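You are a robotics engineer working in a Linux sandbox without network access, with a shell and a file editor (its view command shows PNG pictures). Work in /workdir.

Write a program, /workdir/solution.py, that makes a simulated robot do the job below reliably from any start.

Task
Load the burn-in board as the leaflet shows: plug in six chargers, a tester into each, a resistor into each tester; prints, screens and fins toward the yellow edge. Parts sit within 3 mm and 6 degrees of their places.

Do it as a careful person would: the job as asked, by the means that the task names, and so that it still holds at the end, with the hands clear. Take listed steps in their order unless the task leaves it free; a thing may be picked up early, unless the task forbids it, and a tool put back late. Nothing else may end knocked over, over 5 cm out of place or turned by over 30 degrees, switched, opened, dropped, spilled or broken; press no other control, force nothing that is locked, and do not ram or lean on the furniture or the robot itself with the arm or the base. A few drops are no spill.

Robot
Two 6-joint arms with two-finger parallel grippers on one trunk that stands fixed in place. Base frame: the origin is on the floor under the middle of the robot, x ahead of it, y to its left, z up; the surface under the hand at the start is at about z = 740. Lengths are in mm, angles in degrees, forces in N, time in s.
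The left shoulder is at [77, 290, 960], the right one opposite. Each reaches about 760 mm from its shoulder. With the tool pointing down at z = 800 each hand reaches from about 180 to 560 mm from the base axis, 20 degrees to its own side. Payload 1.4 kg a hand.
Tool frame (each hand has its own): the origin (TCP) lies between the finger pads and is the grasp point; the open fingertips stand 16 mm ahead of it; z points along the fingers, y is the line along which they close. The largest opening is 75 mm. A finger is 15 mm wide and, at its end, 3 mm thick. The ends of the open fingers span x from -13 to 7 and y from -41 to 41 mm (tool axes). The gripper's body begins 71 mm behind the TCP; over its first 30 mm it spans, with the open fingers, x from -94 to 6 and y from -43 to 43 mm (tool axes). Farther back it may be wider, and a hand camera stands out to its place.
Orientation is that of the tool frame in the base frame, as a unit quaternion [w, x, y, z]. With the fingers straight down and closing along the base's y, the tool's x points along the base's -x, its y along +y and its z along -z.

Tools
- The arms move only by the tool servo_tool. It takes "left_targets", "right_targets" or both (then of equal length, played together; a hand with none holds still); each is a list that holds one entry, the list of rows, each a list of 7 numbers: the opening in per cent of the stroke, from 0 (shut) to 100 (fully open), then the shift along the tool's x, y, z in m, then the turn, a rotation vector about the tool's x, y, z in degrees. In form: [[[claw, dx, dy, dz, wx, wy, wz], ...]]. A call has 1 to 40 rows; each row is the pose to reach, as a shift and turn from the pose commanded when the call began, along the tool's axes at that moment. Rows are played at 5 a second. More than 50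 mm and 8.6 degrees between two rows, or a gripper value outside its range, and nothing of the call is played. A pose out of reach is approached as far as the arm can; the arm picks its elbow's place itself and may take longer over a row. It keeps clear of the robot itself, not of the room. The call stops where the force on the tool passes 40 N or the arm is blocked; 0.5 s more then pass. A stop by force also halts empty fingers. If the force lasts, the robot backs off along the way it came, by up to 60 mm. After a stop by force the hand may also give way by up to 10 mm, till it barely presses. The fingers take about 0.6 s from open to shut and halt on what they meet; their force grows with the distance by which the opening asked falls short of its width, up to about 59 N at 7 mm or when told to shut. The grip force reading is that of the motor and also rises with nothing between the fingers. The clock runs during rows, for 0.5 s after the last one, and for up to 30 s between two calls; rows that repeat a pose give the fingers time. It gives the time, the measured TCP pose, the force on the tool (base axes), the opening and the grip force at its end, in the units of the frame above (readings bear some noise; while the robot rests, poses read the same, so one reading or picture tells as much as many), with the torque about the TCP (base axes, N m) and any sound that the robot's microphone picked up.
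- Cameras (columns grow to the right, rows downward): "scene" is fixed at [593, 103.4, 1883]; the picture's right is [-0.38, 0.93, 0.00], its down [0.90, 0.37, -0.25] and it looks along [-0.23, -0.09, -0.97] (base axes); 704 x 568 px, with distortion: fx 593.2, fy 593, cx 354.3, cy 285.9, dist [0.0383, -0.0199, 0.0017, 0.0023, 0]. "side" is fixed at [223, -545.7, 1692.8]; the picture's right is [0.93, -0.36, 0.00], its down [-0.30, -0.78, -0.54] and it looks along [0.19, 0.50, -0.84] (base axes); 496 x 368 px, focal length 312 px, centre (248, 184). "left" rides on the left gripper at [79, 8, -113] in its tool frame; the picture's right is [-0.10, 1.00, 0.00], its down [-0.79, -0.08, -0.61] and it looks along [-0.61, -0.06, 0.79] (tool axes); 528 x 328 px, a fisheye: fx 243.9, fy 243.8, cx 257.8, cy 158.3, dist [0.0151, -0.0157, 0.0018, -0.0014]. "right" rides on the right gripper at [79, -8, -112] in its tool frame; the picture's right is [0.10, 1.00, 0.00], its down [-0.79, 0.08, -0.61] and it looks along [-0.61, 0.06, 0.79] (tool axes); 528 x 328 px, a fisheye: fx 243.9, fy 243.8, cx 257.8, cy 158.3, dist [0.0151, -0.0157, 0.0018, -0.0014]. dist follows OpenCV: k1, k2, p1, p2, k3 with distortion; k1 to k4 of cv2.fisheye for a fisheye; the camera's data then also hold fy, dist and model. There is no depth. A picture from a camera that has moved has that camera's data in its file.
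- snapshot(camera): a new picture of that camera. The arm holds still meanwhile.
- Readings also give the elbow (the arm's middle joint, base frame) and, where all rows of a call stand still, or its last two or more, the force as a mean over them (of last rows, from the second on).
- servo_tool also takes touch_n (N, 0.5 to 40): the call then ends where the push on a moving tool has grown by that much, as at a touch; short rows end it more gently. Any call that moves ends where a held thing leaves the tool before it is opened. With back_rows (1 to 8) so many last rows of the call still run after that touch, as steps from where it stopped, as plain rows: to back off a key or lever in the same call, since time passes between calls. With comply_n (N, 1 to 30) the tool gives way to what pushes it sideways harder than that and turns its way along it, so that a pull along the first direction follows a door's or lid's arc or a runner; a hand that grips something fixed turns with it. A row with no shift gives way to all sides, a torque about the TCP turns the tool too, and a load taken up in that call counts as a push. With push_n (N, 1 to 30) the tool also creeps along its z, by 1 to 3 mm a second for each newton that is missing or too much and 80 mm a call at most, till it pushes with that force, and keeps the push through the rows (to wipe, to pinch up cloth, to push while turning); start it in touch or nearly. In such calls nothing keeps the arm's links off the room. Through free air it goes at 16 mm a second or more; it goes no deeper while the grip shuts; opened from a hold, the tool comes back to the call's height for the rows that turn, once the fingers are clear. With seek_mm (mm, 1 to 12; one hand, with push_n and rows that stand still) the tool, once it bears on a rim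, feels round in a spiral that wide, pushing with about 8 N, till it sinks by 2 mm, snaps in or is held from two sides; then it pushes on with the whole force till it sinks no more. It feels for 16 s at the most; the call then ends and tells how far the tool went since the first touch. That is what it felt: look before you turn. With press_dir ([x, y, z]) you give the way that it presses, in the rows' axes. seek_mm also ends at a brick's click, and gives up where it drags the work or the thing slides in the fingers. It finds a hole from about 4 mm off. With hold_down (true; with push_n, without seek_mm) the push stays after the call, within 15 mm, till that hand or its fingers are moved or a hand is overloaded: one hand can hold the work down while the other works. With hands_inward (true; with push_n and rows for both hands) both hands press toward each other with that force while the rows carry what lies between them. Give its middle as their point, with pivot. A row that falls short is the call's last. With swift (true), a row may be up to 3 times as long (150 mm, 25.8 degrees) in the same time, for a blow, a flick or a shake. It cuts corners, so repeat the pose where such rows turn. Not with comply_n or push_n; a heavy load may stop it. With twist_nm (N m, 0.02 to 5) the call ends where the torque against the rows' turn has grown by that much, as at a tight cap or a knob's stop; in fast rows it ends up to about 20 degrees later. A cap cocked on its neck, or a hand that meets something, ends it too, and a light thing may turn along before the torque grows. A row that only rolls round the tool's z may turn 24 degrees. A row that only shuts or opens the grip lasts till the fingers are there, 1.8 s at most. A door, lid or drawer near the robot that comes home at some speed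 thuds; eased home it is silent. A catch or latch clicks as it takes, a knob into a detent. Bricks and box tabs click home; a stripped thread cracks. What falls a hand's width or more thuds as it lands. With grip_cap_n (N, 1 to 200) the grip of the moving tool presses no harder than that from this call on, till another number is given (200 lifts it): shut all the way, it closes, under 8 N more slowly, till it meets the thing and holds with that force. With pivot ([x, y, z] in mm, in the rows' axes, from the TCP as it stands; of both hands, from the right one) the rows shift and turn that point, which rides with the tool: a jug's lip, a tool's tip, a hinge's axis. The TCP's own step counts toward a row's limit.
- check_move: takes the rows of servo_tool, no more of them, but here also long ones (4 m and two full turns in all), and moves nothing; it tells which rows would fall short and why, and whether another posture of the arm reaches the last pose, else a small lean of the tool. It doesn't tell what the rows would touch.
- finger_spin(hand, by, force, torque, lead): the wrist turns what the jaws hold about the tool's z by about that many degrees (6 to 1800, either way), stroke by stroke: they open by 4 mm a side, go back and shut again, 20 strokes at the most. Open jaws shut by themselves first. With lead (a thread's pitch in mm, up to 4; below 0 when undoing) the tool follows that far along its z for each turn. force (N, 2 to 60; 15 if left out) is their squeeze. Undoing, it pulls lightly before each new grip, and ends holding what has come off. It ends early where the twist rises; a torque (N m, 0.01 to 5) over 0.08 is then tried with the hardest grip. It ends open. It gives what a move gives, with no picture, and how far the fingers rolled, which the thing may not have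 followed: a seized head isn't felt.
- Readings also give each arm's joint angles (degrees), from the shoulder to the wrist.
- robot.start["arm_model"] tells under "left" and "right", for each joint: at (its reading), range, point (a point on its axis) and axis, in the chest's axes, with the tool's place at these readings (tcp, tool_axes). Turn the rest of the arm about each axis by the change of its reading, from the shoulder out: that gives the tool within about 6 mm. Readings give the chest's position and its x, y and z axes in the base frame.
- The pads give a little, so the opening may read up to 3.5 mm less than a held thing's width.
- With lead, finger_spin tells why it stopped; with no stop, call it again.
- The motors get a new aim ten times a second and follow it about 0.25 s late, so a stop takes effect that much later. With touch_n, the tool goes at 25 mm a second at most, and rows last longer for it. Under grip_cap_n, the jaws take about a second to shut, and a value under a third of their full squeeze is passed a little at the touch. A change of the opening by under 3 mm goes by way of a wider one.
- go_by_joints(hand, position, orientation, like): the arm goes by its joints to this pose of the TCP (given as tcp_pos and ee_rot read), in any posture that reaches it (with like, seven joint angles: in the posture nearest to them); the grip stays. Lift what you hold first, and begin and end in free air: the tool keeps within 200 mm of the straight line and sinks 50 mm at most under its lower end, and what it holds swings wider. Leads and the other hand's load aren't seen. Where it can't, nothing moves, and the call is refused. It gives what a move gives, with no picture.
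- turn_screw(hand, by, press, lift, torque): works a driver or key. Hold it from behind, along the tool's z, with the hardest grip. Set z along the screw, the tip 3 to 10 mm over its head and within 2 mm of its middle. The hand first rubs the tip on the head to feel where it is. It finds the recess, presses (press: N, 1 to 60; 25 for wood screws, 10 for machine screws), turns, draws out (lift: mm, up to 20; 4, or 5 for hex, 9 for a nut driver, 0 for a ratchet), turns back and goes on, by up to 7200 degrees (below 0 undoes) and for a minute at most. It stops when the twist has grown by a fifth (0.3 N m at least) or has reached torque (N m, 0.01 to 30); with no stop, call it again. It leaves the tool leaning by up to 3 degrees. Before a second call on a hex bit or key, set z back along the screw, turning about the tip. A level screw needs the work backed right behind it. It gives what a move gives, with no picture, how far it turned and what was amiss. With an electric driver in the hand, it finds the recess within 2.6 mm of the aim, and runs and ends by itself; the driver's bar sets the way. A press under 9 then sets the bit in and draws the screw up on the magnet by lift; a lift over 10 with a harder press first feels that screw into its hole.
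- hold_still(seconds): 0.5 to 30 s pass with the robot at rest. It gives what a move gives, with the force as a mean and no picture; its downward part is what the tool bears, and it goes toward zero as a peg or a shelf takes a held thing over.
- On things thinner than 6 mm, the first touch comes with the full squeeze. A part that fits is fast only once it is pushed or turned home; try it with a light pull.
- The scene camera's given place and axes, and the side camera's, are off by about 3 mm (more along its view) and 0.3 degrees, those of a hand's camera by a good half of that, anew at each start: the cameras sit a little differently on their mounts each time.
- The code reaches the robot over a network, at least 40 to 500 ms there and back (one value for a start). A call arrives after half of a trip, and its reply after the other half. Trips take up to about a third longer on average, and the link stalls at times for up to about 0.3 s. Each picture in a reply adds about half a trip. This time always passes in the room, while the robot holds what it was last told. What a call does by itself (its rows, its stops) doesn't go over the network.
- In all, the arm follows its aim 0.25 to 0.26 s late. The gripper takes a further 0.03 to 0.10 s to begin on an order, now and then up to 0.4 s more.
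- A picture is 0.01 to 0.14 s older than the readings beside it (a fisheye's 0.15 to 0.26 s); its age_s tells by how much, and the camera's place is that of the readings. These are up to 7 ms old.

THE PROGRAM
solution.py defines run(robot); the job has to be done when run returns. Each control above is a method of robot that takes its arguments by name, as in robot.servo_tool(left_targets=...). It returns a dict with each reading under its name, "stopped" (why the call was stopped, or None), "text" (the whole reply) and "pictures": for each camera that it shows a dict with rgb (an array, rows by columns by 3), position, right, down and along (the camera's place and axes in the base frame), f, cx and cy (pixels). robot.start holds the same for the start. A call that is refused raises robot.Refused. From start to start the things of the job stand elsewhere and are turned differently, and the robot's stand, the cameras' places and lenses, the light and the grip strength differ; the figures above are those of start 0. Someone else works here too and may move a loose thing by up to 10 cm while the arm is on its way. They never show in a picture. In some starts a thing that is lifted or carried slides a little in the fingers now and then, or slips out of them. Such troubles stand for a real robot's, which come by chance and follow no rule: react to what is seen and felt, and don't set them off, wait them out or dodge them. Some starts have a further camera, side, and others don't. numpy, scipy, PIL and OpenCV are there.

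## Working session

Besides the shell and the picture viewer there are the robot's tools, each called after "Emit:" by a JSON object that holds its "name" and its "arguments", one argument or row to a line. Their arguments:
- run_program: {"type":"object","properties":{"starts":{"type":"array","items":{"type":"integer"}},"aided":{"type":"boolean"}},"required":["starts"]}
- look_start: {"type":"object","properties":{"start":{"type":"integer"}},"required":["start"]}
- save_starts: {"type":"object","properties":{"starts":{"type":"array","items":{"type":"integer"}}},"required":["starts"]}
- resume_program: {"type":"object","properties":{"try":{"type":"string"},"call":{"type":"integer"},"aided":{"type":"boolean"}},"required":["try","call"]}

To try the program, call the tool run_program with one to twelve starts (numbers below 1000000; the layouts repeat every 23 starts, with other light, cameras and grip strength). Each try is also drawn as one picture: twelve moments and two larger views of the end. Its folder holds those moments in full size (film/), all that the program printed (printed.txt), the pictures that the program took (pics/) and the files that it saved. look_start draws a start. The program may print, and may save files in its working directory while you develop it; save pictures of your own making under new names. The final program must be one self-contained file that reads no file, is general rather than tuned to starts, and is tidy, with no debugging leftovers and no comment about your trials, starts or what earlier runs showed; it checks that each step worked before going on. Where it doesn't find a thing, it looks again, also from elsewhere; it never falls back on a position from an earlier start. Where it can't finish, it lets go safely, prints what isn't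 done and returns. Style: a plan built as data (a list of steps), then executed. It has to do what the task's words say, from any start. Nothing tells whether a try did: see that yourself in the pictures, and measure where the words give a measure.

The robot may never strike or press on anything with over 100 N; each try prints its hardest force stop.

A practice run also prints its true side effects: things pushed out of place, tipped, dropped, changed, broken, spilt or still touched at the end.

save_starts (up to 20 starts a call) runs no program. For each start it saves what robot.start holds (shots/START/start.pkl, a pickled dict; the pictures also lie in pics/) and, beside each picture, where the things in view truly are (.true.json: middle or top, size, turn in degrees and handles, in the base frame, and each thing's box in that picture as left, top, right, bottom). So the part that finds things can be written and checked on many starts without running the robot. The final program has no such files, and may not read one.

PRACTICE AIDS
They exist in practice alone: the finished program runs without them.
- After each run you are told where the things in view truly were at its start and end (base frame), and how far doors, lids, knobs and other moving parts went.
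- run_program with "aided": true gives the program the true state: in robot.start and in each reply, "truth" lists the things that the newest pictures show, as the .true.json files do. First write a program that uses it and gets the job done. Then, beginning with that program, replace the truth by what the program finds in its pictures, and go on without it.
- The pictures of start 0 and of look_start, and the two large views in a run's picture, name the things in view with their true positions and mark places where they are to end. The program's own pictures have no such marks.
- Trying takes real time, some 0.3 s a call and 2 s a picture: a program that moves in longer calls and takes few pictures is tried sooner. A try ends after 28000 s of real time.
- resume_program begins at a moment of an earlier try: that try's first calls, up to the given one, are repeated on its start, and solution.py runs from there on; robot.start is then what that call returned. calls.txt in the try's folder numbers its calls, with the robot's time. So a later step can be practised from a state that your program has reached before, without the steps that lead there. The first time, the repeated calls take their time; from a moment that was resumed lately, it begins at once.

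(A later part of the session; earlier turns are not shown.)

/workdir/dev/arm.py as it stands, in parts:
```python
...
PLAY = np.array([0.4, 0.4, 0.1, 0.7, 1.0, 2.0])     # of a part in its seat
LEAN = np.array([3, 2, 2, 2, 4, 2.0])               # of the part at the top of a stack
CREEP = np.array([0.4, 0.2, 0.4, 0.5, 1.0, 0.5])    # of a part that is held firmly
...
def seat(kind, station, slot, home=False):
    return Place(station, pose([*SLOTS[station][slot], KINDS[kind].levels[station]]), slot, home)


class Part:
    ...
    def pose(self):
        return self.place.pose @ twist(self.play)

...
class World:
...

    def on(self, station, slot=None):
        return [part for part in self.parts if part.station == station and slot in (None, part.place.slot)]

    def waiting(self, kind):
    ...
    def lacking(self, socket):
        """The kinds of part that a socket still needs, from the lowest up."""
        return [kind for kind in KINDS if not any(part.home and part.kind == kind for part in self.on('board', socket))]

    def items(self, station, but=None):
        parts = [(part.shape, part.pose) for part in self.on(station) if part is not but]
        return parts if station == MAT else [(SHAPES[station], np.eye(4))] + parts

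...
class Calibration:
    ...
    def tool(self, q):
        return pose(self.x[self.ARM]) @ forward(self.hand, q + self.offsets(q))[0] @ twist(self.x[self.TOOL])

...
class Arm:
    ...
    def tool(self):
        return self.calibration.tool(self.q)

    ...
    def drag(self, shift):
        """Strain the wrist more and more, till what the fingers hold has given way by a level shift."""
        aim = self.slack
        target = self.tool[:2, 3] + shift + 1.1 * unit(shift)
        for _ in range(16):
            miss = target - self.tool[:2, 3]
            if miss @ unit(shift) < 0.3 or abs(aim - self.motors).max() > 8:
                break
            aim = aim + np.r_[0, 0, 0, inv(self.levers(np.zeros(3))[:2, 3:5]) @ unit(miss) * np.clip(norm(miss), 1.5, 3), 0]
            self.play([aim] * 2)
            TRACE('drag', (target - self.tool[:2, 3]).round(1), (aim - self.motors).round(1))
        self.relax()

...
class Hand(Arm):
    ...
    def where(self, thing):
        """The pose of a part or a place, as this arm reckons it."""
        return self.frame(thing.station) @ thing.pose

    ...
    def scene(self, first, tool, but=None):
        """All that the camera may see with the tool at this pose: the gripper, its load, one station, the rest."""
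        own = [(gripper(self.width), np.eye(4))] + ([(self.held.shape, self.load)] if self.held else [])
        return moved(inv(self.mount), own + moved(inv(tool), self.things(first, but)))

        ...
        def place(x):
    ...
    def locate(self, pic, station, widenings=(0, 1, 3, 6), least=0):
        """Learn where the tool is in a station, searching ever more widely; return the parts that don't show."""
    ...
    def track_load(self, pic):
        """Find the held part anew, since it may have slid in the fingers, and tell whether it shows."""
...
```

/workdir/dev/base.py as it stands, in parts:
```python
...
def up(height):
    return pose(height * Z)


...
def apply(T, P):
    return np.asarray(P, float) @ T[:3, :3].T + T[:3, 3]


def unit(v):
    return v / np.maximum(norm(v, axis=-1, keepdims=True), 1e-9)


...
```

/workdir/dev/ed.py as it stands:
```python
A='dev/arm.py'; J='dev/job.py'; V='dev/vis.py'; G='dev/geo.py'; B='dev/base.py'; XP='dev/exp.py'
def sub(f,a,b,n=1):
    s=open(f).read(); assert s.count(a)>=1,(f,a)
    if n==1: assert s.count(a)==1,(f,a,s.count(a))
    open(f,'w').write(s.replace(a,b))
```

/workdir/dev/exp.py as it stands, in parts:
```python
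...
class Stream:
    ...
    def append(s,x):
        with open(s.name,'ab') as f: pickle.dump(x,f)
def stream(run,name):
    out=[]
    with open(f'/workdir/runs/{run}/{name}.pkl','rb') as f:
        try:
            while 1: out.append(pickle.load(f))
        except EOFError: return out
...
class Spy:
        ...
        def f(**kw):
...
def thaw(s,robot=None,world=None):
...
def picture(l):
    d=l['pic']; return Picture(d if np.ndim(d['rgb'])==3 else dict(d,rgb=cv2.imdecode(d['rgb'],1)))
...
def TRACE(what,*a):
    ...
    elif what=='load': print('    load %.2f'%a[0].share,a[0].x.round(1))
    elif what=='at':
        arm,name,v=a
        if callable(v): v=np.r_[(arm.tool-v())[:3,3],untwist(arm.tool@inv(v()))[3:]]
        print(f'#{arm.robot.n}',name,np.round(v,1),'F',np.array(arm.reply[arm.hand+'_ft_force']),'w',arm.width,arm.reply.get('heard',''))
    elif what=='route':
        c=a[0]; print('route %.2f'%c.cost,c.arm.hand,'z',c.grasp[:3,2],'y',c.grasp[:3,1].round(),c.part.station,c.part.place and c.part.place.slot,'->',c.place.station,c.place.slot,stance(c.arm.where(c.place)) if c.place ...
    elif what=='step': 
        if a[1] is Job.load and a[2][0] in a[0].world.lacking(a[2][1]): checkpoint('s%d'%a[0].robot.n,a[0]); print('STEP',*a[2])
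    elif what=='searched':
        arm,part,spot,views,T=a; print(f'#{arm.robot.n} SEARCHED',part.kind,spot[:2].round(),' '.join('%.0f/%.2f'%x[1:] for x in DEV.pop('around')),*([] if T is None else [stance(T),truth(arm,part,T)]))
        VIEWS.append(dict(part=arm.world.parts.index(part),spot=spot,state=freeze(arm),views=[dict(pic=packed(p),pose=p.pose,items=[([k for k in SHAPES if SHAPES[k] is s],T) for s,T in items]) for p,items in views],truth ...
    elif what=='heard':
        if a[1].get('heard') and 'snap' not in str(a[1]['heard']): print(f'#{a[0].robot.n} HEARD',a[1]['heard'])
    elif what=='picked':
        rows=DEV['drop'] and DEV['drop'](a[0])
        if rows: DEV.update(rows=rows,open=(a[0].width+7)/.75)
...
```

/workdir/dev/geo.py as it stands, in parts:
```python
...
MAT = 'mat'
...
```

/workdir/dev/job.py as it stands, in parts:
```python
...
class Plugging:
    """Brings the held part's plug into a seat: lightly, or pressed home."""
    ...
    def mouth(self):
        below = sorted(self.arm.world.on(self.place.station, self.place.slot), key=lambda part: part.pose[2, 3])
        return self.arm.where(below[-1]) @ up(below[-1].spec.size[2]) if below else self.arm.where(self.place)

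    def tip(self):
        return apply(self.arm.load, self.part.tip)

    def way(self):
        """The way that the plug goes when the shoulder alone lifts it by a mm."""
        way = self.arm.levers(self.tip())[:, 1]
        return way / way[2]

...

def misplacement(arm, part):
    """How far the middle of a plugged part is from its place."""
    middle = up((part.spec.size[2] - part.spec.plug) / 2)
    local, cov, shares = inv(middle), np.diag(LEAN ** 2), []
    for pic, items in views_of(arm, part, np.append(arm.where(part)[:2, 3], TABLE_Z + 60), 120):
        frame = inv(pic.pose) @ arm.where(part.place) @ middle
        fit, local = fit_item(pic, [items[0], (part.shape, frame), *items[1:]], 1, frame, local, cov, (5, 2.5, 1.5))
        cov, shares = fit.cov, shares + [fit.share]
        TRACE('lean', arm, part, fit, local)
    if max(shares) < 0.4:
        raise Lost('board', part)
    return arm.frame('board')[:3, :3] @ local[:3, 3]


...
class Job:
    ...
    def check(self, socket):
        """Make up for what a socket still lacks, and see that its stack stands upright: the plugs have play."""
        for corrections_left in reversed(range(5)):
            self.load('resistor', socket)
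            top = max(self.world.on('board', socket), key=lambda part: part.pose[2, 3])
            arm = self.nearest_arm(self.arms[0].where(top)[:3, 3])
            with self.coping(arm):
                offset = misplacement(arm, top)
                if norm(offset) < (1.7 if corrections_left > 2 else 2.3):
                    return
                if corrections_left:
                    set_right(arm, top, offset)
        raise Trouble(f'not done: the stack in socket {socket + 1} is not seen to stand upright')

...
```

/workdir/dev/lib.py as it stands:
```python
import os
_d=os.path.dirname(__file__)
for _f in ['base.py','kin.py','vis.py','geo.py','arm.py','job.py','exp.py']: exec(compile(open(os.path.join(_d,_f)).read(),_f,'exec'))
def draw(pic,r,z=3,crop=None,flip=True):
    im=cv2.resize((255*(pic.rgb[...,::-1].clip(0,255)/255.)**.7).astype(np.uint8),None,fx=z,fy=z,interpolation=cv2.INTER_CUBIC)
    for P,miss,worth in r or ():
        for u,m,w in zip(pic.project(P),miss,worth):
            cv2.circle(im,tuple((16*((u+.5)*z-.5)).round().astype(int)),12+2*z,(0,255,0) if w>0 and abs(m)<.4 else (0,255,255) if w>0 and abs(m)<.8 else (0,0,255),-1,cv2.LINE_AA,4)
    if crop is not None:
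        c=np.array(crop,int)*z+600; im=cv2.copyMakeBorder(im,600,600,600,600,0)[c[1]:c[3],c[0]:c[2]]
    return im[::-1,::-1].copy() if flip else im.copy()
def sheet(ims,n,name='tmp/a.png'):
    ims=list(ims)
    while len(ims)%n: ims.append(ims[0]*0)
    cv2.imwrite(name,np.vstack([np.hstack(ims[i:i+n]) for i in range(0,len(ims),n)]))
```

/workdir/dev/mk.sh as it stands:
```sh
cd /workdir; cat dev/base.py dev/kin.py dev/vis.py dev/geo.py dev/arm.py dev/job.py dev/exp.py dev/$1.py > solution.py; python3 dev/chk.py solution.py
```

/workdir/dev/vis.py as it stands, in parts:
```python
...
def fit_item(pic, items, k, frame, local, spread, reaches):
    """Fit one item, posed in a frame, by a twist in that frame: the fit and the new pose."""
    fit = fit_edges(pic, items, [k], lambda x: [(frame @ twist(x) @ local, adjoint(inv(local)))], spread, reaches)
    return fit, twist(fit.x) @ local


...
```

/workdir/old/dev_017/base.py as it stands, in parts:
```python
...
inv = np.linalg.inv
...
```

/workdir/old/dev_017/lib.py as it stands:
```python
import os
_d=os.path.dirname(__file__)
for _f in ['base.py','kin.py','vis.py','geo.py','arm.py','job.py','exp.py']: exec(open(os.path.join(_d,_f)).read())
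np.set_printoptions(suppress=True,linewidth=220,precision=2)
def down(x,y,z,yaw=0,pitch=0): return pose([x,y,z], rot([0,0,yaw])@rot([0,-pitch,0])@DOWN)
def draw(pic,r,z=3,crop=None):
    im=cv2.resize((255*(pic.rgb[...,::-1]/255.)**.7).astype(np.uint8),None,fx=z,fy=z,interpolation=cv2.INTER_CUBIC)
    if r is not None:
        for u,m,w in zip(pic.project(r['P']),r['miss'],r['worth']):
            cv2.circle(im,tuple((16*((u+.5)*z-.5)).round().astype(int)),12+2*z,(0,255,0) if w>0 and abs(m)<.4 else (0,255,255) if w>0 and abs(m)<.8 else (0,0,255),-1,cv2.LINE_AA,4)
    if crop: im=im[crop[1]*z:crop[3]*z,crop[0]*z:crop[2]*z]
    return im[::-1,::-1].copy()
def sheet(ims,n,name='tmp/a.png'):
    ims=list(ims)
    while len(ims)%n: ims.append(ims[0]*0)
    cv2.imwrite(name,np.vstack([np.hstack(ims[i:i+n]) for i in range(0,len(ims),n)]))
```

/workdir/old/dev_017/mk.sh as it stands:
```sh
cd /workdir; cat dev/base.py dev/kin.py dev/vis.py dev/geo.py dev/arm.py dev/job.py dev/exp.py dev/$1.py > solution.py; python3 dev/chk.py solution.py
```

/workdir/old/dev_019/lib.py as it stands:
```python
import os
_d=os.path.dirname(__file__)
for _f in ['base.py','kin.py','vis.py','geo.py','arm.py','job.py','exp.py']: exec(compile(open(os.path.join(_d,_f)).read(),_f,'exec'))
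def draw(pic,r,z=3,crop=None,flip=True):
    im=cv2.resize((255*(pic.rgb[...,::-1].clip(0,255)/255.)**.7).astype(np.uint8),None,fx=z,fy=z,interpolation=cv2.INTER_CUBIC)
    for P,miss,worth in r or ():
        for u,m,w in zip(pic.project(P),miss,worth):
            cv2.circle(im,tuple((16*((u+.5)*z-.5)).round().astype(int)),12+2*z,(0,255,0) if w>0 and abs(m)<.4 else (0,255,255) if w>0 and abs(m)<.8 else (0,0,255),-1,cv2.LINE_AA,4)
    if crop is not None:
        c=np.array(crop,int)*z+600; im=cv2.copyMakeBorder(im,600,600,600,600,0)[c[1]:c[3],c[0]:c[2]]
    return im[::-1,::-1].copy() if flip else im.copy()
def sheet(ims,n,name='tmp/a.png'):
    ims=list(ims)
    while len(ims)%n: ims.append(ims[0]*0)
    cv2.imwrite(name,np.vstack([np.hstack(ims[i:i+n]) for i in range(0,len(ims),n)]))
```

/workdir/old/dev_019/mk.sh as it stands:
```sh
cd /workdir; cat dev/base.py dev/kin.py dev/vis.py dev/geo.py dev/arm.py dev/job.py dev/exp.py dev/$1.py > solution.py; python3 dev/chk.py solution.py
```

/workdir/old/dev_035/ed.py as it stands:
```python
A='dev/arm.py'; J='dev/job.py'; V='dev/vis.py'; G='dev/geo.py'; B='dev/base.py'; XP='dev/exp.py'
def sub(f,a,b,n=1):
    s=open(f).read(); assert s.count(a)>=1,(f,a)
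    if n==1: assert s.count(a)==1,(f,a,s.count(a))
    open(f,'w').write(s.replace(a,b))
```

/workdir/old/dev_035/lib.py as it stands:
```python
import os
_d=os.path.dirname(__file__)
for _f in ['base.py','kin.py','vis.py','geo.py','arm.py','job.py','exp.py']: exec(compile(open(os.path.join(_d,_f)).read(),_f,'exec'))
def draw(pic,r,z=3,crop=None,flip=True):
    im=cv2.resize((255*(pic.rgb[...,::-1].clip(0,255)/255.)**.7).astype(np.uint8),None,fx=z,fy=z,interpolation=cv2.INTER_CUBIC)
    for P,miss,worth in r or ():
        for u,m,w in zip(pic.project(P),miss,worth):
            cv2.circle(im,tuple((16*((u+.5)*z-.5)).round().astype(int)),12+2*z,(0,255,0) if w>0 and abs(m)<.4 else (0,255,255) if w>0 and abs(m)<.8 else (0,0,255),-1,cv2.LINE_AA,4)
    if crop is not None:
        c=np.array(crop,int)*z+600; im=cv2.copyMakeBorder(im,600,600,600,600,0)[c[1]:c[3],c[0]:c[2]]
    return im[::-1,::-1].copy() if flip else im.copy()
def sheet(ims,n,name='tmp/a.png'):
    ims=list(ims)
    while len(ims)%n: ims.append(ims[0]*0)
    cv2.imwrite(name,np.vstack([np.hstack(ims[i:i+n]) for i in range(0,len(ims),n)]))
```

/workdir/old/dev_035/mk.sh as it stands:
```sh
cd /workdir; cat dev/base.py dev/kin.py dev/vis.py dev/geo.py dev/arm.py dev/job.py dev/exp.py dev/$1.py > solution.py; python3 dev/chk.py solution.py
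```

```bash
cd /workdir; grep -h "^X\|Error\|LEAN\|TROUB\|^drag" runs/038*/printed.txt | awk '/^drag/{n++; d=$0; next} {if(n) print n, d; n=0; print}' | tr -s ' ' | cut -c1-150
```

```text
X 3 (0, 0)
#4 LEAN r 3 0.83/125 [ 0.3 0.3 -17.7 -0.2 -0.5 0.9] sd [0.6 0.1 0.4] tool [526. -66. 948.] p30 TRUE [590.0, -65.0, 890.0] 1
#7 LEAN r 3 0.74/105 [ 0.3 0.3 -17.8 -0.1 0.2 1.1] sd [0.1 0.1 0.1] tool [ 544. -107. 947.] p30 TRUE [590.0, -65.0, 890.0] 1
13 drag [-0.2 -0.2] [ 0.3 0. -0. 4.4 -1.9 -0. ]
#35 LEAN r 3 0.80/125 [ -0. -0.1 -17.6 -0.1 -0.7 0.8] sd [0.6 0.1 0.4] tool [528. -66. 949.] p30 TRUE [589.0, -65.0, 890.0] 1
#38 LEAN r 3 0.75/105 [ -0. -0.1 -17.7 -0.1 0.3 0.9] sd [0.1 0.1 0.1] tool [ 545. -108. 949.] p30 TRUE [589.0, -65.0, 890.0] 1
8 drag [0.2 0.2] [ 0.2 -0.1 0.1 -2.9 1.3 -0.1]
#64 LEAN r 3 0.82/125 [ 0.6 0. -17.6 0.3 -0.9 0.3] sd [0.6 0.1 0.4] tool [525. -66. 947.] p30 TRUE [590.0, -65.0, 890.0] 1
#67 LEAN r 3 0.75/105 [ 0.6 0.1 -17.8 0.4 -0.1 0.3] sd [0.1 0.1 0.1] tool [ 545. -107. 950.] p30 TRUE [590.0, -65.0, 890.0] 1
12 drag [-0.2 -0.6] [ 0.2 -0. 0.2 4.5 0.6 0. ]
#97 LEAN r 3 0.81/125 [ -0.2 -0.1 -17.5 0.3 -0.5 0.3] sd [0.6 0.1 0.4] tool [524. -67. 946.] p30 TRUE [589.0, -65.0, 890.0] 1
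#100 LEAN r 3 0.72/105 [ -0.1 -0.1 -17.7 0.3 0.4 0.4] sd [0.1 0.1 0.1] tool [ 545. -107. 948.] p30 TRUE [589.0, -65.0, 890.0] 1
8 drag [0.2 0. ] [ 0.2 -0.2 0.4 -3.4 -0.2 -0.1]
#123 LEAN r 3 0.82/125 [ 0.3 -0. -17.4 0.5 -1. 0.4] sd [0.6 0.1 0.4] tool [526. -65. 948.] p30 TRUE [590.0, -65.0, 890.0] 1
#126 LEAN r 3 0.71/105 [ 0.4 -0. -17.6 0.5 -0.2 0.4] sd [0.1 0.1 0.1] tool [ 545. -108. 949.] p30 TRUE [590.0, -65.0, 890.0] 1
#126 TROUBLE not done: the stack in socket 4 is not seen to stand upright right [ 545. -108. 949.]
X 3 (5, 0)
16 drag [ 0.5 -1. ] [-0.2 -0.2 -0.7 -7.1 -4.2 -0. ]
#162 LEAN r 3 0.87/123 [ 3.5 -0.2 -17. 0. -1.7 0.3] sd [0.6 0.1 0.4] tool [526. -66. 946.] p30 TRUE [593.0, -65.0, 890.0] 0
#165 LEAN r 3 0.77/105 [ 3.7 -0.1 -17.2 0.2 -1.3 0.2] sd [0.1 0.1 0.1] tool [ 542. -109. 946.] p29 TRUE [593.0, -65.0, 890.0] 0
10 drag [ 0.1 -0.9] [0.2 0.2 0.1 5.7 1.5 0. ]
#194 LEAN r 3 0.81/125 [ -0.5 -0.3 -17.3 0.1 -0.9 0.1] sd [0.6 0.1 0.4] tool [528. -66. 948.] p30 TRUE [589.0, -65.0, 890.0] 1
#197 LEAN r 3 0.67/105 [ -0.5 -0.3 -17.5 0.1 0.1 0.1] sd [0.1 0.1 0.1] tool [ 547. -107. 948.] p30 TRUE [589.0, -65.0, 890.0] 1
8 drag [0.1 0.2] [ 0.2 -0.1 -0. -2.9 0.3 -0. ]
#225 LEAN r 3 0.81/125 [ -0. 0.4 -17.1 0.5 -0.9 0.4] sd [0.6 0.1 0.4] tool [525. -66. 947.] p30 TRUE [590.0, -65.0, 890.0] 1
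#228 LEAN r 3 0.72/105 [ 0.3 0.4 -17.4 0.6 -0.1 0.4] sd [0.1 0.1 0.1] tool [ 544. -108. 947.] p30 TRUE [590.0, -65.0, 890.0] 1
10 drag [-0.1 -0.3] [ 0.2 0. -0.2 3.3 -1.8 0.1]
#255 LEAN r 3 0.81/125 [ -0.5 -1.2 -17.1 0.5 -0.8 -0.1] sd [0.6 0.1 0.4] tool [528. -66. 947.] p30 TRUE [589.0, -66.0, 890.0] 1
#258 LEAN r 3 0.73/105 [ -0.5 -1.1 -17.4 0.5 0.3 -0.2] sd [0.1 0.1 0.1] tool [ 546. -107. 949.] p30 TRUE [589.0, -66.0, 890.0] 1
11 drag [ 0.1 -0. ] [ 0.2 0. -0.1 -3.8 1.5 -0.1]
#287 LEAN r 3 0.81/125 [ -0.2 0.1 -16.9 1.2 -1.1 -0.4] sd [0.6 0.1 0.4] tool [527. -67. 946.] p30 TRUE [590.0, -65.0, 890.0] 1
#290 LEAN r 3 0.76/105 [ 0.4 0.2 -17.5 1.3 0. -0.3] sd [0.1 0.1 0.1] tool [ 546. -109. 947.] p30 TRUE [590.0, -65.0, 890.0] 1
#290 TROUBLE not done: the stack in socket 4 is not seen to stand upright right [ 546. -109. 947.]
X 3 (-4, 2)
16 drag [-0.9 1.3] [1.3 0.1 0.6 6.2 6.5 0.7]
#323 LEAN r 3 0.83/124 [ -1.9 -0.1 -16.2 3.1 -0.5 0.6] sd [0.6 0.1 0.3] tool [528. -66. 948.] p30 TRUE [588.0, -66.0, 891.0] 4
#326 LEAN r 3 0.72/104 [ -1.4 -0.1 -16.8 3.3 0.9 0.8] sd [0.1 0.1 0.1] tool [ 546. -107. 948.] p30 TRUE [588.0, -66.0, 891.0] 4
8 drag [-0.1 -0.1] [ 0.3 -0.1 -0.1 -3.5 -1.4 0.1]
#352 LEAN r 3 0.84/124 [ -0.4 0.2 -16. 3.1 -0.8 0.6] sd [0.6 0.1 0.3] tool [526. -66. 946.] p30 TRUE [590.0, -66.0, 891.0] 4
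#355 LEAN r 3 0.75/104 [ 0.5 0.3 -16.8 3.4 0.6 0.6] sd [0.1 0.1 0.1] tool [ 546. -108. 949.] p30 TRUE [590.0, -66.0, 891.0] 4
10 drag [-0.4 0.1] [ 0.2 0.1 -0.1 3.6 -1. 0.1]
#382 LEAN r 3 0.82/124 [ -0.8 -0.7 -16.2 3.3 -0.6 -0.2] sd [0.6 0.1 0.4] tool [528. -66. 947.] p30 TRUE [589.0, -67.0, 891.0] 4
#385 LEAN r 3 0.78/104 [ -0.4 -0.7 -16.7 3.4 0.7 -0.1] sd [0.1 0.1 0.1] tool [ 546. -107. 946.] p30 TRUE [589.0, -67.0, 891.0] 4
7 drag [ 0.7 -0.1] [ 0.2 -0. 0.1 -2.5 1.4 -0. ]
#408 LEAN r 3 0.84/124 [ -0.7 -0.1 -15.9 3.6 -1.1 -0. ] sd [0.6 0.1 0.4] tool [528. -67. 947.] p30 TRUE [589.0, -66.0, 891.0] 4
#411 LEAN r 3 0.81/104 [ 0. -0. -16.7 3.9 0.3 0.1] sd [0.1 0.1 0.1] tool [ 549. -108. 945.] p30 TRUE [589.0, -66.0, 891.0] 4
11 drag [ 0.2 -0.2] [ 0.3 0.1 -0.2 4.1 1.4 0.2]
#439 LEAN r 3 0.81/124 [ -1. -0.4 -16.2 3.8 -0.5 -0.3] sd [0.6 0.1 0.3] tool [528. -67. 945.] p30 TRUE [589.0, -67.0, 891.0] 5
#442 LEAN r 3 0.80/104 [ -0.5 -0.3 -16.8 4.1 1. -0.2] sd [0.1 0.1 0.1] tool [ 547. -108. 946.] p30 TRUE [589.0, -67.0, 891.0] 5
#442 TROUBLE not done: the stack in socket 4 is not seen to stand upright right [ 547. -108. 946.]
X 3 (2, -3)
12 drag [0.7 0.1] [-0.4 -0.2 0. -3.2 -4.4 -0.3]
#472 LEAN r 3 0.78/124 [ 0.8 -3.9 -15.6 0.3 -1.7 -1.5] sd [0.6 0.1 0.4] tool [525. -67. 945.] p29 TRUE [590.0, -69.0, 892.0] 1
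#475 LEAN r 3 0.78/104 [ 0.9 -3.8 -15.9 0.4 -0.8 -1.6] sd [0.1 0.1 0.1] tool [ 545. -107. 948.] p30 TRUE [590.0, -69.0, 892.0] 1
4 drag [-0.2 -0.2] [ 0.3 0.1 -0. 0.1 1.8 0.1]
#495 LEAN r 3 0.77/126 [ 0.5 0.7 -15.8 2.1 -1.2 -0.4] sd [0.7 0.1 0.4] tool [527. -72. 946.] p30 TRUE [590.0, -65.0, 892.0] 2
#498 LEAN r 3 0.75/102 [ 0.8 0.8 -16.1 2.3 -1.1 -0.6] sd [0.1 0.1 0.1] tool [ 548. -112. 947.] p30 TRUE [590.0, -65.0, 892.0] 2
10 drag [-0.4 0.2] [ 0.2 -0.1 0.2 3.9 -0.9 -0. ]
#524 LEAN r 3 0.81/124 [ -1.1 -1.9 -15.4 1.3 -1.8 -0.9] sd [0.6 0.1 0.4] tool [527. -67. 946.] p30 TRUE [589.0, -67.0, 892.0] 1
#527 LEAN r 3 0.73/103 [ -0.5 -1.9 -16. 1.3 -0.5 -1.1] sd [0.1 0.1 0.1] tool [ 547. -108. 945.] p30 TRUE [589.0, -67.0, 892.0] 1
5 drag [ 1.1 -0.2] [ 0.2 0.1 -0.2 -1.7 1.4 -0. ]
#549 LEAN r 3 0.83/124 [ -0.2 0.1 -15.8 2.5 -1.5 -0.9] sd [0.6 0.1 0.4] tool [524. -70. 946.] p29 TRUE [589.0, -65.0, 892.0] 2
#552 LEAN r 3 0.77/102 [ -0.1 0.2 -16.1 2.6 -0.9 -0.9] sd [0.1 0.1 0.1] tool [ 548. -109. 947.] p30 TRUE [589.0, -65.0, 892.0] 2
4 drag [0.1 0. ] [ 0.2 -0.1 0.2 -0.6 -1.5 -0.1]
#573 LEAN r 3 0.82/124 [ -0.8 -1.2 -15.4 1.8 -1.8 -1.4] sd [0.6 0.1 0.4] tool [527. -66. 946.] p30 TRUE [589.0, -67.0, 892.0] 2
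#576 LEAN r 3 0.74/103 [ -0.1 -1.2 -16.1 2. -0.9 -1.3] sd [0.1 0.1 0.1] tool [ 546. -107. 947.] p30 TRUE [589.0, -67.0, 892.0] 2
#576 TROUBLE not done: the stack in socket 4 is not seen to stand upright right [ 546. -107. 947.]
X 1 (0, 0)
#580 LEAN l 1 0.75/105 [ 1.1 1.2 -17.2 -0.4 1.2 0.2] sd [0.5 0.6 0.4] tool [546. 120. 949.] p30 TRUE [592.0, 75.0, 890.0] 1
#583 LEAN l 1 0.81/125 [ 1.6 0.6 -18. -0.1 1.7 -0. ] sd [0.1 0.1 0.1] tool [526. 73. 950.] p30 TRUE [592.0, 75.0, 890.0] 1
14 drag [0.4 0.4] [ 0. -0. 0.5 4.3 -3.2 -0.1]
#614 LEAN l 1 0.76/105 [ -0.7 1.4 -17. -0.2 1.8 0.2] sd [0.5 0.6 0.4] tool [545. 120. 949.] p30 TRUE [590.0, 75.0, 890.0] 2
#617 LEAN l 1 0.79/125 [ -0.1 0.7 -17.7 -0.2 2.2 -0.2] sd [0.1 0.1 0.1] tool [526. 74. 947.] p30 TRUE [590.0, 75.0, 890.0] 2
7 drag [ 0.2 -0.2] [ 0.2 0. -0. -1.9 -1.6 -0.1]
#643 LEAN l 1 0.77/105 [ -0.1 1.3 -16.9 -0.8 1.3 -0.2] sd [0.5 0.5 0.4] tool [548. 119. 953.] p30 TRUE [590.0, 75.0, 890.0] 2
#646 LEAN l 1 0.81/125 [ 0.4 0.6 -17.8 -0.5 1.8 -0.5] sd [0.1 0.1 0.1] tool [525. 74. 950.] p30 TRUE [590.0, 75.0, 890.0] 2
8 drag [-0.5 0.5] [ 0.2 -0. 0. 2.1 -2.5 0. ]
#669 LEAN l 1 0.77/105 [ 0.4 0.8 -17.1 -0.4 1.5 -0.4] sd [0.5 0.6 0.4] tool [546. 121. 949.] p30 TRUE [591.0, 75.0, 890.0] 2
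#672 LEAN l 1 0.79/124 [ 0.7 0.3 -17.8 -0.2 2. -0.6] sd [0.1 0.1 0.1] tool [525. 74. 948.] p30 TRUE [591.0, 75.0, 890.0] 2
11 drag [-0.4 0.2] [ 0.2 -0. 0.2 3.8 -1.6 0.1]
#697 LEAN l 1 0.77/105 [ -0.3 1.2 -17. -0.3 1.7 -0.4] sd [0.5 0.5 0.4] tool [546. 119. 950.] p30 TRUE [590.0, 75.0, 890.0] 2
#700 LEAN l 1 0.80/125 [ -0. 0.7 -17.6 -0.1 2.2 -0.7] sd [0.1 0.1 0.1] tool [524. 75. 948.] p30 TRUE [590.0, 75.0, 890.0] 2
#700 TROUBLE not done: the stack in socket 2 is not seen to stand upright left [524. 75. 948.]
X 1 (5, 0)
14 drag [ 0.1 -0.2] [ 0.3 -0.2 0. -8.1 3.4 0.2]
#728 LEAN l 1 0.81/105 [ 3.5 1.5 -16.9 0. 0. 0.3] sd [0.5 0.6 0.4] tool [545. 120. 948.] p30 TRUE [594.0, 75.0, 891.0] 0
#731 LEAN l 1 0.88/115 [ 4. 0.9 -17.4 0.1 0.2 -0.1] sd [0.1 0.1 0.1] tool [524. 73. 949.] p30 TRUE [594.0, 75.0, 891.0] 0
9 drag [ 0.5 -0.2] [-0.3 0.2 0.3 3.6 -1.6 -0.1]
#758 LEAN l 1 0.75/105 [ -0.8 2.5 -16.5 -1.2 1. 0.5] sd [0.5 0.6 0.4] tool [549. 121. 949.] p30 TRUE [589.0, 78.0, 890.0] 1
#761 LEAN l 1 0.80/125 [ -0.7 2.3 -17. -1. 1.3 0.8] sd [0.1 0.1 0.1] tool [528. 74. 947.] p30 TRUE [589.0, 78.0, 890.0] 1
9 drag [0.2 0.1] [-0.3 -0.1 0.2 -3.5 -2.1 -0.1]
#784 LEAN l 1 0.76/105 [ -0.3 1.1 -16.6 -1.7 1. 0.8] sd [0.5 0.6 0.5] tool [547. 122. 951.] p30 TRUE [590.0, 76.0, 890.0] 2
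#787 LEAN l 1 0.81/124 [ 0.2 0.4 -17.4 -1.5 1.2 0.8] sd [0.1 0.1 0.1] tool [525. 76. 949.] p30 TRUE [590.0, 76.0, 890.0] 2
5 drag [-0.3 -0.1] [-0.3 0. -0. 0.4 -2.1 -0.1]
#809 LEAN l 1 0.77/105 [ -0.2 0.6 -16.8 -1. 1. 0.6] sd [0.5 0.6 0.4] tool [546. 121. 948.] p30 TRUE [590.0, 75.0, 890.0] 1
#812 LEAN l 1 0.80/124 [ 0.2 0. -17.4 -0.9 1.3 0.3] sd [0.1 0.1 0.1] tool [524. 74. 948.] p30 TRUE [590.0, 75.0, 890.0] 1
9 drag [ 0.4 -0.1] [-0.2 0. 0.1 3. -1. -0.1]
#838 LEAN l 1 0.77/105 [ -1.1 0.5 -16.8 -0.5 1.4 0.1] sd [0.5 0.6 0.4] tool [546. 121. 949.] p30 TRUE [589.0, 75.0, 890.0] 1
#841 LEAN l 1 0.79/125 [ -0.8 0.2 -17.3 -0.2 1.7 0.2] sd [0.1 0.1 0.1] tool [525. 74. 948.] p30 TRUE [589.0, 75.0, 890.0] 1
#841 TROUBLE not done: the stack in socket 2 is not seen to stand upright left [525. 74. 948.]
X 1 (-4, 2)
15 drag [-0.1 0.2] [ 0.2 -0. 0.7 7.8 0.1 0.1]
#872 LEAN l 1 0.75/104 [ -3.3 1.5 -16.5 -0.2 0.1 -0.3] sd [0.4 0.6 0.4] tool [545. 121. 950.] p30 TRUE [586.0, 76.0, 891.0] 0
#875 LEAN l 1 0.80/125 [ -2.8 1. -17.1 0. 0.2 -0.4] sd [0.1 0.1 0.1] tool [524. 74. 949.] p30 TRUE [586.0, 76.0, 891.0] 0
10 drag [-0.2 -0.4] [ 0.2 -0.1 -0. -5.8 0.4 0.1]
#901 LEAN l 1 0.73/105 [ 0.2 1.4 -16.5 -0.9 -0.5 0.5] sd [0.5 0.6 0.4] tool [544. 121. 949.] p30 TRUE [590.0, 76.0, 891.0] 1
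#904 LEAN l 1 0.80/124 [ 0.6 0.8 -17. -0.9 -0.3 0.3] sd [0.1 0.1 0.1] tool [522. 75. 948.] p30 TRUE [590.0, 76.0, 891.0] 1
5 drag [-0.4 1.2] [-0.2 -0. 0. 1. -1.9 -0.1]
#925 LEAN l 1 0.76/103 [ -0.7 -0.3 -16.7 -0.3 -0.2 0.1] sd [0.5 0.6 0.4] tool [547. 122. 950.] p30 TRUE [589.0, 73.0, 891.0] 1
#928 LEAN l 1 0.79/125 [ -0.1 -1.2 -17.2 -0.4 -0.3 -0.5] sd [0.1 0.1 0.1] tool [526. 76. 948.] p30 TRUE [589.0, 73.0, 891.0] 1
4 drag [-0.4 -1.1] [ 0.3 0. -0. 0.6 1.3 -0.1]
#947 LEAN l 1 0.75/103 [ 0.2 2. -16.4 1. -0.7 0.2] sd [0.4 0.6 0.4] tool [545. 120. 948.] p30 TRUE [590.0, 76.0, 891.0] 1
#950 LEAN l 1 0.81/124 [ 0.5 1.6 -16.9 1.2 -0.5 0.4] sd [0.1 0.1 0.1] tool [525. 72. 951.] p30 TRUE [590.0, 76.0, 891.0] 1
4 drag [-0.1 0.9] [ 0.2 0.1 -0.1 0.2 -1.6 0.1]
#970 LEAN l 1 0.78/103 [ -0.3 -0.6 -16.7 -0. -0.4 0.1] sd [0.5 0.6 0.4] tool [546. 122. 948.] p30 TRUE [589.0, 73.0, 891.0] 1
#973 LEAN l 1 0.80/125 [ 0.3 -1.4 -17.3 0.3 -0.3 -0.5] sd [0.1 0.1 0.1] tool [524. 75. 948.] p30 TRUE [589.0, 73.0, 891.0] 1
#973 TROUBLE not done: the stack in socket 2 is not seen to stand upright left [524. 75. 948.]
X 1 (2, -3)
16 drag [-0.6 -0.6] [-0.4 -0. -0.1 -7.7 -3.2 -0.6]
#1005 LEAN l 1 0.78/101 [ 1.9 -3.4 -17.2 0.8 -0.9 -0.8] sd [0.5 0.6 0.4] tool [547. 119. 946.] p30 TRUE [591.0, 70.0, 892.0] 2
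#1008 LEAN l 1 0.81/124 [ 2.3 -3.8 -17.3 1. -1.1 -1.1] sd [0.1 0.1 0.1] tool [525. 74. 946.] p30 TRUE [591.0, 70.0, 892.0] 2
9 drag [-1.2 -0.6] [ 0.2 -0. 0.3 4.6 -0.1 -0. ]
#1035 LEAN l 1 0.77/103 [ 0.7 -1.3 -16.9 3.4 -0.9 -0.1] sd [0.4 0.6 0.4] tool [548. 117. 947.] p30 TRUE [590.0, 71.0, 892.0] 5
#1038 LEAN l 1 0.80/126 [ 1.2 -1.8 -17.2 3.7 -1.1 -0.8] sd [0.1 0.1 0.1] tool [525. 72. 948.] p30 TRUE [590.0, 71.0, 892.0] 5
8 drag [-0.2 0.1] [0.2 0.1 0.1 3.8 1.8 0. ]
#1060 LEAN l 1 0.78/102 [ -0.5 -3.3 -17.2 4. -0.7 -1.7] sd [0.5 0.6 0.4] tool [547. 119. 945.] p30 TRUE [589.0, 68.0, 891.0] 5
#1063 LEAN l 1 0.79/152 [ 0.1 -3.9 -17.5 4.3 -0.7 -2. ] sd [0.1 0.1 0.1] tool [525. 74. 948.] p30 TRUE [589.0, 68.0, 891.0] 5
9 drag [-0.3 0.2] [ 0.3 0. -0.1 2.5 2.9 -0. ]
#1087 LEAN l 1 0.78/103 [ -0.1 0.3 -16.6 4.3 -1. -1.4] sd [0.4 0.6 0.4] tool [547. 117. 949.] p30 TRUE [589.0, 73.0, 892.0] 5
#1090 LEAN l 1 0.82/124 [ 0.3 -0.2 -16.9 4.7 -0.8 -1.8] sd [0.1 0.1 0.1] tool [524. 71. 949.] p30 TRUE [589.0, 73.0, 892.0] 5
11 drag [0.1 0.3] [ 0.3 0. 0. 4. -0.4 -0.1]
#1116 LEAN l 1 0.80/103 [ -0.5 0.9 -16.4 3.5 -0.9 -1. ] sd [0.4 0.6 0.4] tool [546. 120. 949.] p30 TRUE [589.0, 74.0, 892.0] 4
#1119 LEAN l 1 0.82/124 [ -0.3 0.6 -16.7 3.9 -0.7 -1.4] sd [0.1 0.1 0.1] tool [524. 75. 947.] p30 TRUE [589.0, 74.0, 892.0] 4
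#1119 TROUBLE not done: the stack in socket 2 is not seen to stand upright left [524. 75. 947.]
```

```bash
cd /workdir; export PYTHONPATH=$PYTHONPATH:dev; python3 - <<'E'
from ed import *
sub(J,"return arm.frame('board')[:3, :3] @ local[:3, 3]","return arm.frame('board')[:3, :3] @ (local @ middle)[:3, 3]")
sub(J,"TRACE('lean', arm, part, fit, local)","TRACE('lean', arm, part, fit, local @ middle)")
sub(A,"target = self.tool[:2, 3] + shift + 1.1 * unit(shift)","target = self.tool[:2, 3] + shift * [1.2, 1]")
E
cat > dev/lm.py <<'E'
from lib import *
import re,sys
from multiprocessing import Pool
run=sys.argv[1]; txt=open(f'runs/{run}/printed.txt').read()
ev=[(int(n),int(s),np.array(eval(t))) for n,s,t in re.findall(r'#(\d+) LEAN \w (\d).*TRUE (\[.*?\])',txt)]
L={}
for l in stream(run,'looks'): L.setdefault(l['n'],l)
def one(arg):
    k,T,R=arg; middle=up(17.1); local,cov=inv(middle),np.diag(LEAN**2)
    for n,s,t in ev[k:k+2]:
        a=thaw(L[n]['state']); pic=picture(L[n])
        for p in a.world.on('board'):
            if p.kind=='tester' and T: p.spread=np.array(T)
            if p.kind=='resistor' and R: p.spread=np.array(R)
        part=[p for p in a.world.on('board',s) if p.kind=='resistor'][0]
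        a.locate(pic,'board'); pic.pose=a.tool@a.mount; items=a.scene(MAT,a.tool,part)
        frame=inv(pic.pose)@a.where(part.place)@middle
        fit,local=fit_item(pic,[items[0],(part.shape,frame),*items[1:]],1,frame,local,cov,(5,2.5,1.5)); cov=fit.cov
    return np.r_[s,(local@middle)[:3,3],t-[590,145-70*s,890]]
for T,R in [(None,None),([.4,.4,.4,1.5,2,2],[2,1.5,.6,2,2.5,2]),([.6,.6,.6,3,3,2],[4,3,1.5,3,4,2])]:
    r=np.array(Pool(8).map(one,[(k,T,R) for k in range(0,len(ev),2)]))
    for s in (1,3):
        q=r[r[:,0]==s]; e=q[:,1:4]-q[:,4:]; print(T,s,'mean',e.mean(0),'sd',e.std(0),'max',abs(e).max(0))
E
python3 dev/lm.py 038_start217
```

```text
None 1 mean [ 0.67  0.53 -1.  ] sd [0.34 0.49 0.62] max [1.27 1.84 2.21]
None 3 mean [ 0.63 -0.02 -0.64] sd [0.25 0.26 0.24] max [1.15 0.58 1.04]
[0.4, 0.4, 0.4, 1.5, 2, 2] 1 mean [ 0.7   0.38 -0.85] sd [0.25 0.38 0.44] max [1.22 1.25 1.58]
[0.4, 0.4, 0.4, 1.5, 2, 2] 3 mean [ 0.76 -0.07 -0.68] sd [0.26 0.27 0.2 ] max [1.26 0.56 0.91]
[0.6, 0.6, 0.6, 3, 3, 2] 1 mean [ 0.67  0.3  -0.69] sd [0.23 0.35 0.39] max [1.17 0.99 1.24]
[0.6, 0.6, 0.6, 3, 3, 2] 3 mean [ 0.72 -0.06 -0.62] sd [0.28 0.28 0.19] max [1.23 0.52 0.88]
```

```bash
cd /workdir; export PYTHONPATH=$PYTHONPATH:dev; cat > dev/hp.py <<'E'
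from lib import *
import re,sys,glob
from multiprocessing import Pool
P=[(None,None),([.4,.4,.1,1.2,2,2],[2,1.5,.6,2,2.5,2]),([.4,.4,.4,1.5,2,2],[2,1.5,.6,2,2.5,2]),([.6,.6,.6,3,3,2],[4,3,1.5,3,4,2]),([.2,.2,.05,1.5,3,2],[2,1.5,.6,2,2.5,2])]
def one(f):
    run=f.split('/')[-2]; ev=[]; out=[]
    for line in open(f):
        m=re.match(r'#(\d+) (hover|landed)',line)
        if m and m[2]=='hover': h=int(m[1])
        elif m: ev.append([h,1])
        if line.startswith('AGAIN'): ev[-1][1]=0
        if 'not stayed' in line: break
    L={}
    for l in stream(run,'looks'): L.setdefault(l['n'],l)
    for n,ok in ev:
        a=thaw(L[n]['state'])
        if a.held.kind!='resistor' or L[n]['station']!='board': continue
        row=[ok]; pic=picture(L[n])
        for T,R in P:
            a=thaw(L[n]['state'])
            for p in a.world.on('board'):
                if p.kind=='tester' and T: p.spread=np.array(T)
                if p.kind=='resistor' and R: p.spread=np.array(R)
            a.locate(pic,'board'); a.track_load(pic); slot=int(round((175-(inv(a.frame('board'))@a.tool)[1,3])/70))
            g=Plugging(a,seat('resistor','board',slot)); gap=apply(a.tool,g.tip())-g.mouth()[:3,3]; row+=[*(gap-g.way()*gap[2])[:2]]
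        out.append([int(run[-3:]),n]+row)
    return out
r=np.array(sum(Pool(6).map(one,sorted(glob.glob(f'runs/{sys.argv[1]}*/printed.txt'))),[])); ok=r[:,2]==1
for k,p in enumerate(P):
    x=r[:,3+2*k]; y=r[:,4+2*k]; print(p[0],'ok x',np.percentile(x[ok],[0,5,50,95,100]),'bad x',np.percentile(x[~ok],[0,25,50,75,100]),'auc %.2f'%(x[ok][:,None]>x[~ok]).mean(),'y sd %.2f'%y[ok].std())
E
python3 dev/hp.py 034
```

```text
None ok x [-1.79 -0.59  0.05  0.54  3.43] bad x [-2.22 -1.05 -0.61 -0.28  1.23] auc 0.77 y sd 0.35
[0.4, 0.4, 0.1, 1.2, 2, 2] ok x [-1.35 -0.46  0.21  1.05  3.27] bad x [-2.25 -0.64 -0.37  0.43  2.16] auc 0.67 y sd 0.35
[0.4, 0.4, 0.4, 1.5, 2, 2] ok x [-0.58 -0.3   0.69  1.51  3.46] bad x [-1.86 -0.45  0.19  1.33  2.89] auc 0.61 y sd 0.36
[0.6, 0.6, 0.6, 3, 3, 2] ok x [-0.31 -0.1   0.97  1.84  3.59] bad x [-1.7  -0.35  0.53  1.84  3.49] auc 0.59 y sd 0.38
[0.2, 0.2, 0.05, 1.5, 3, 2] ok x [-1.49 -0.53  0.22  1.05  3.2 ] bad x [-2.19 -0.68 -0.34  0.33  2.09] auc 0.67 y sd 0.35
```

```bash
cd /workdir; export PYTHONPATH=$PYTHONPATH:dev; python3 - <<'E'
from ed import *
sub(J,'''def misplacement(arm, part):
    """How far the middle of a plugged part is from its place."""
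''','''def misplacement(arm, part):
    """How far the middle of the part at the top of a stack is from its place."""
    for leaning in arm.world.on('board', part.place.slot)[1:]:
        leaning.spread = LEAN
''')
sub(J,"below = sorted(self.arm.world.on(self.place.station, self.place.slot), key=lambda part: part.pose[2, 3])","below = self.arm.world.on(self.place.station, self.place.slot)")
sub(J,"top = max(self.world.on('board', socket), key=lambda part: part.pose[2, 3])","top = self.world.on('board', socket)[-1]")
sub(A,'''    def on(self, station, slot=None):
''','''    def on(self, station, slot=None):
        """The parts on a station, or in one of its slots from the lowest up."""
''')
sub(A,"# of the part at the top of a stack","# of a part in a stack that may lean")
sub(XP,"if a[1] is Job.load and a[2][0] in a[0].world.lacking(a[2][1]):","if a[1] is Job.check or a[1] is Job.load and a[2][0] in a[0].world.lacking(a[2][1]):")
E
sh dev/mk.sh full
```

```text
(no output)
```

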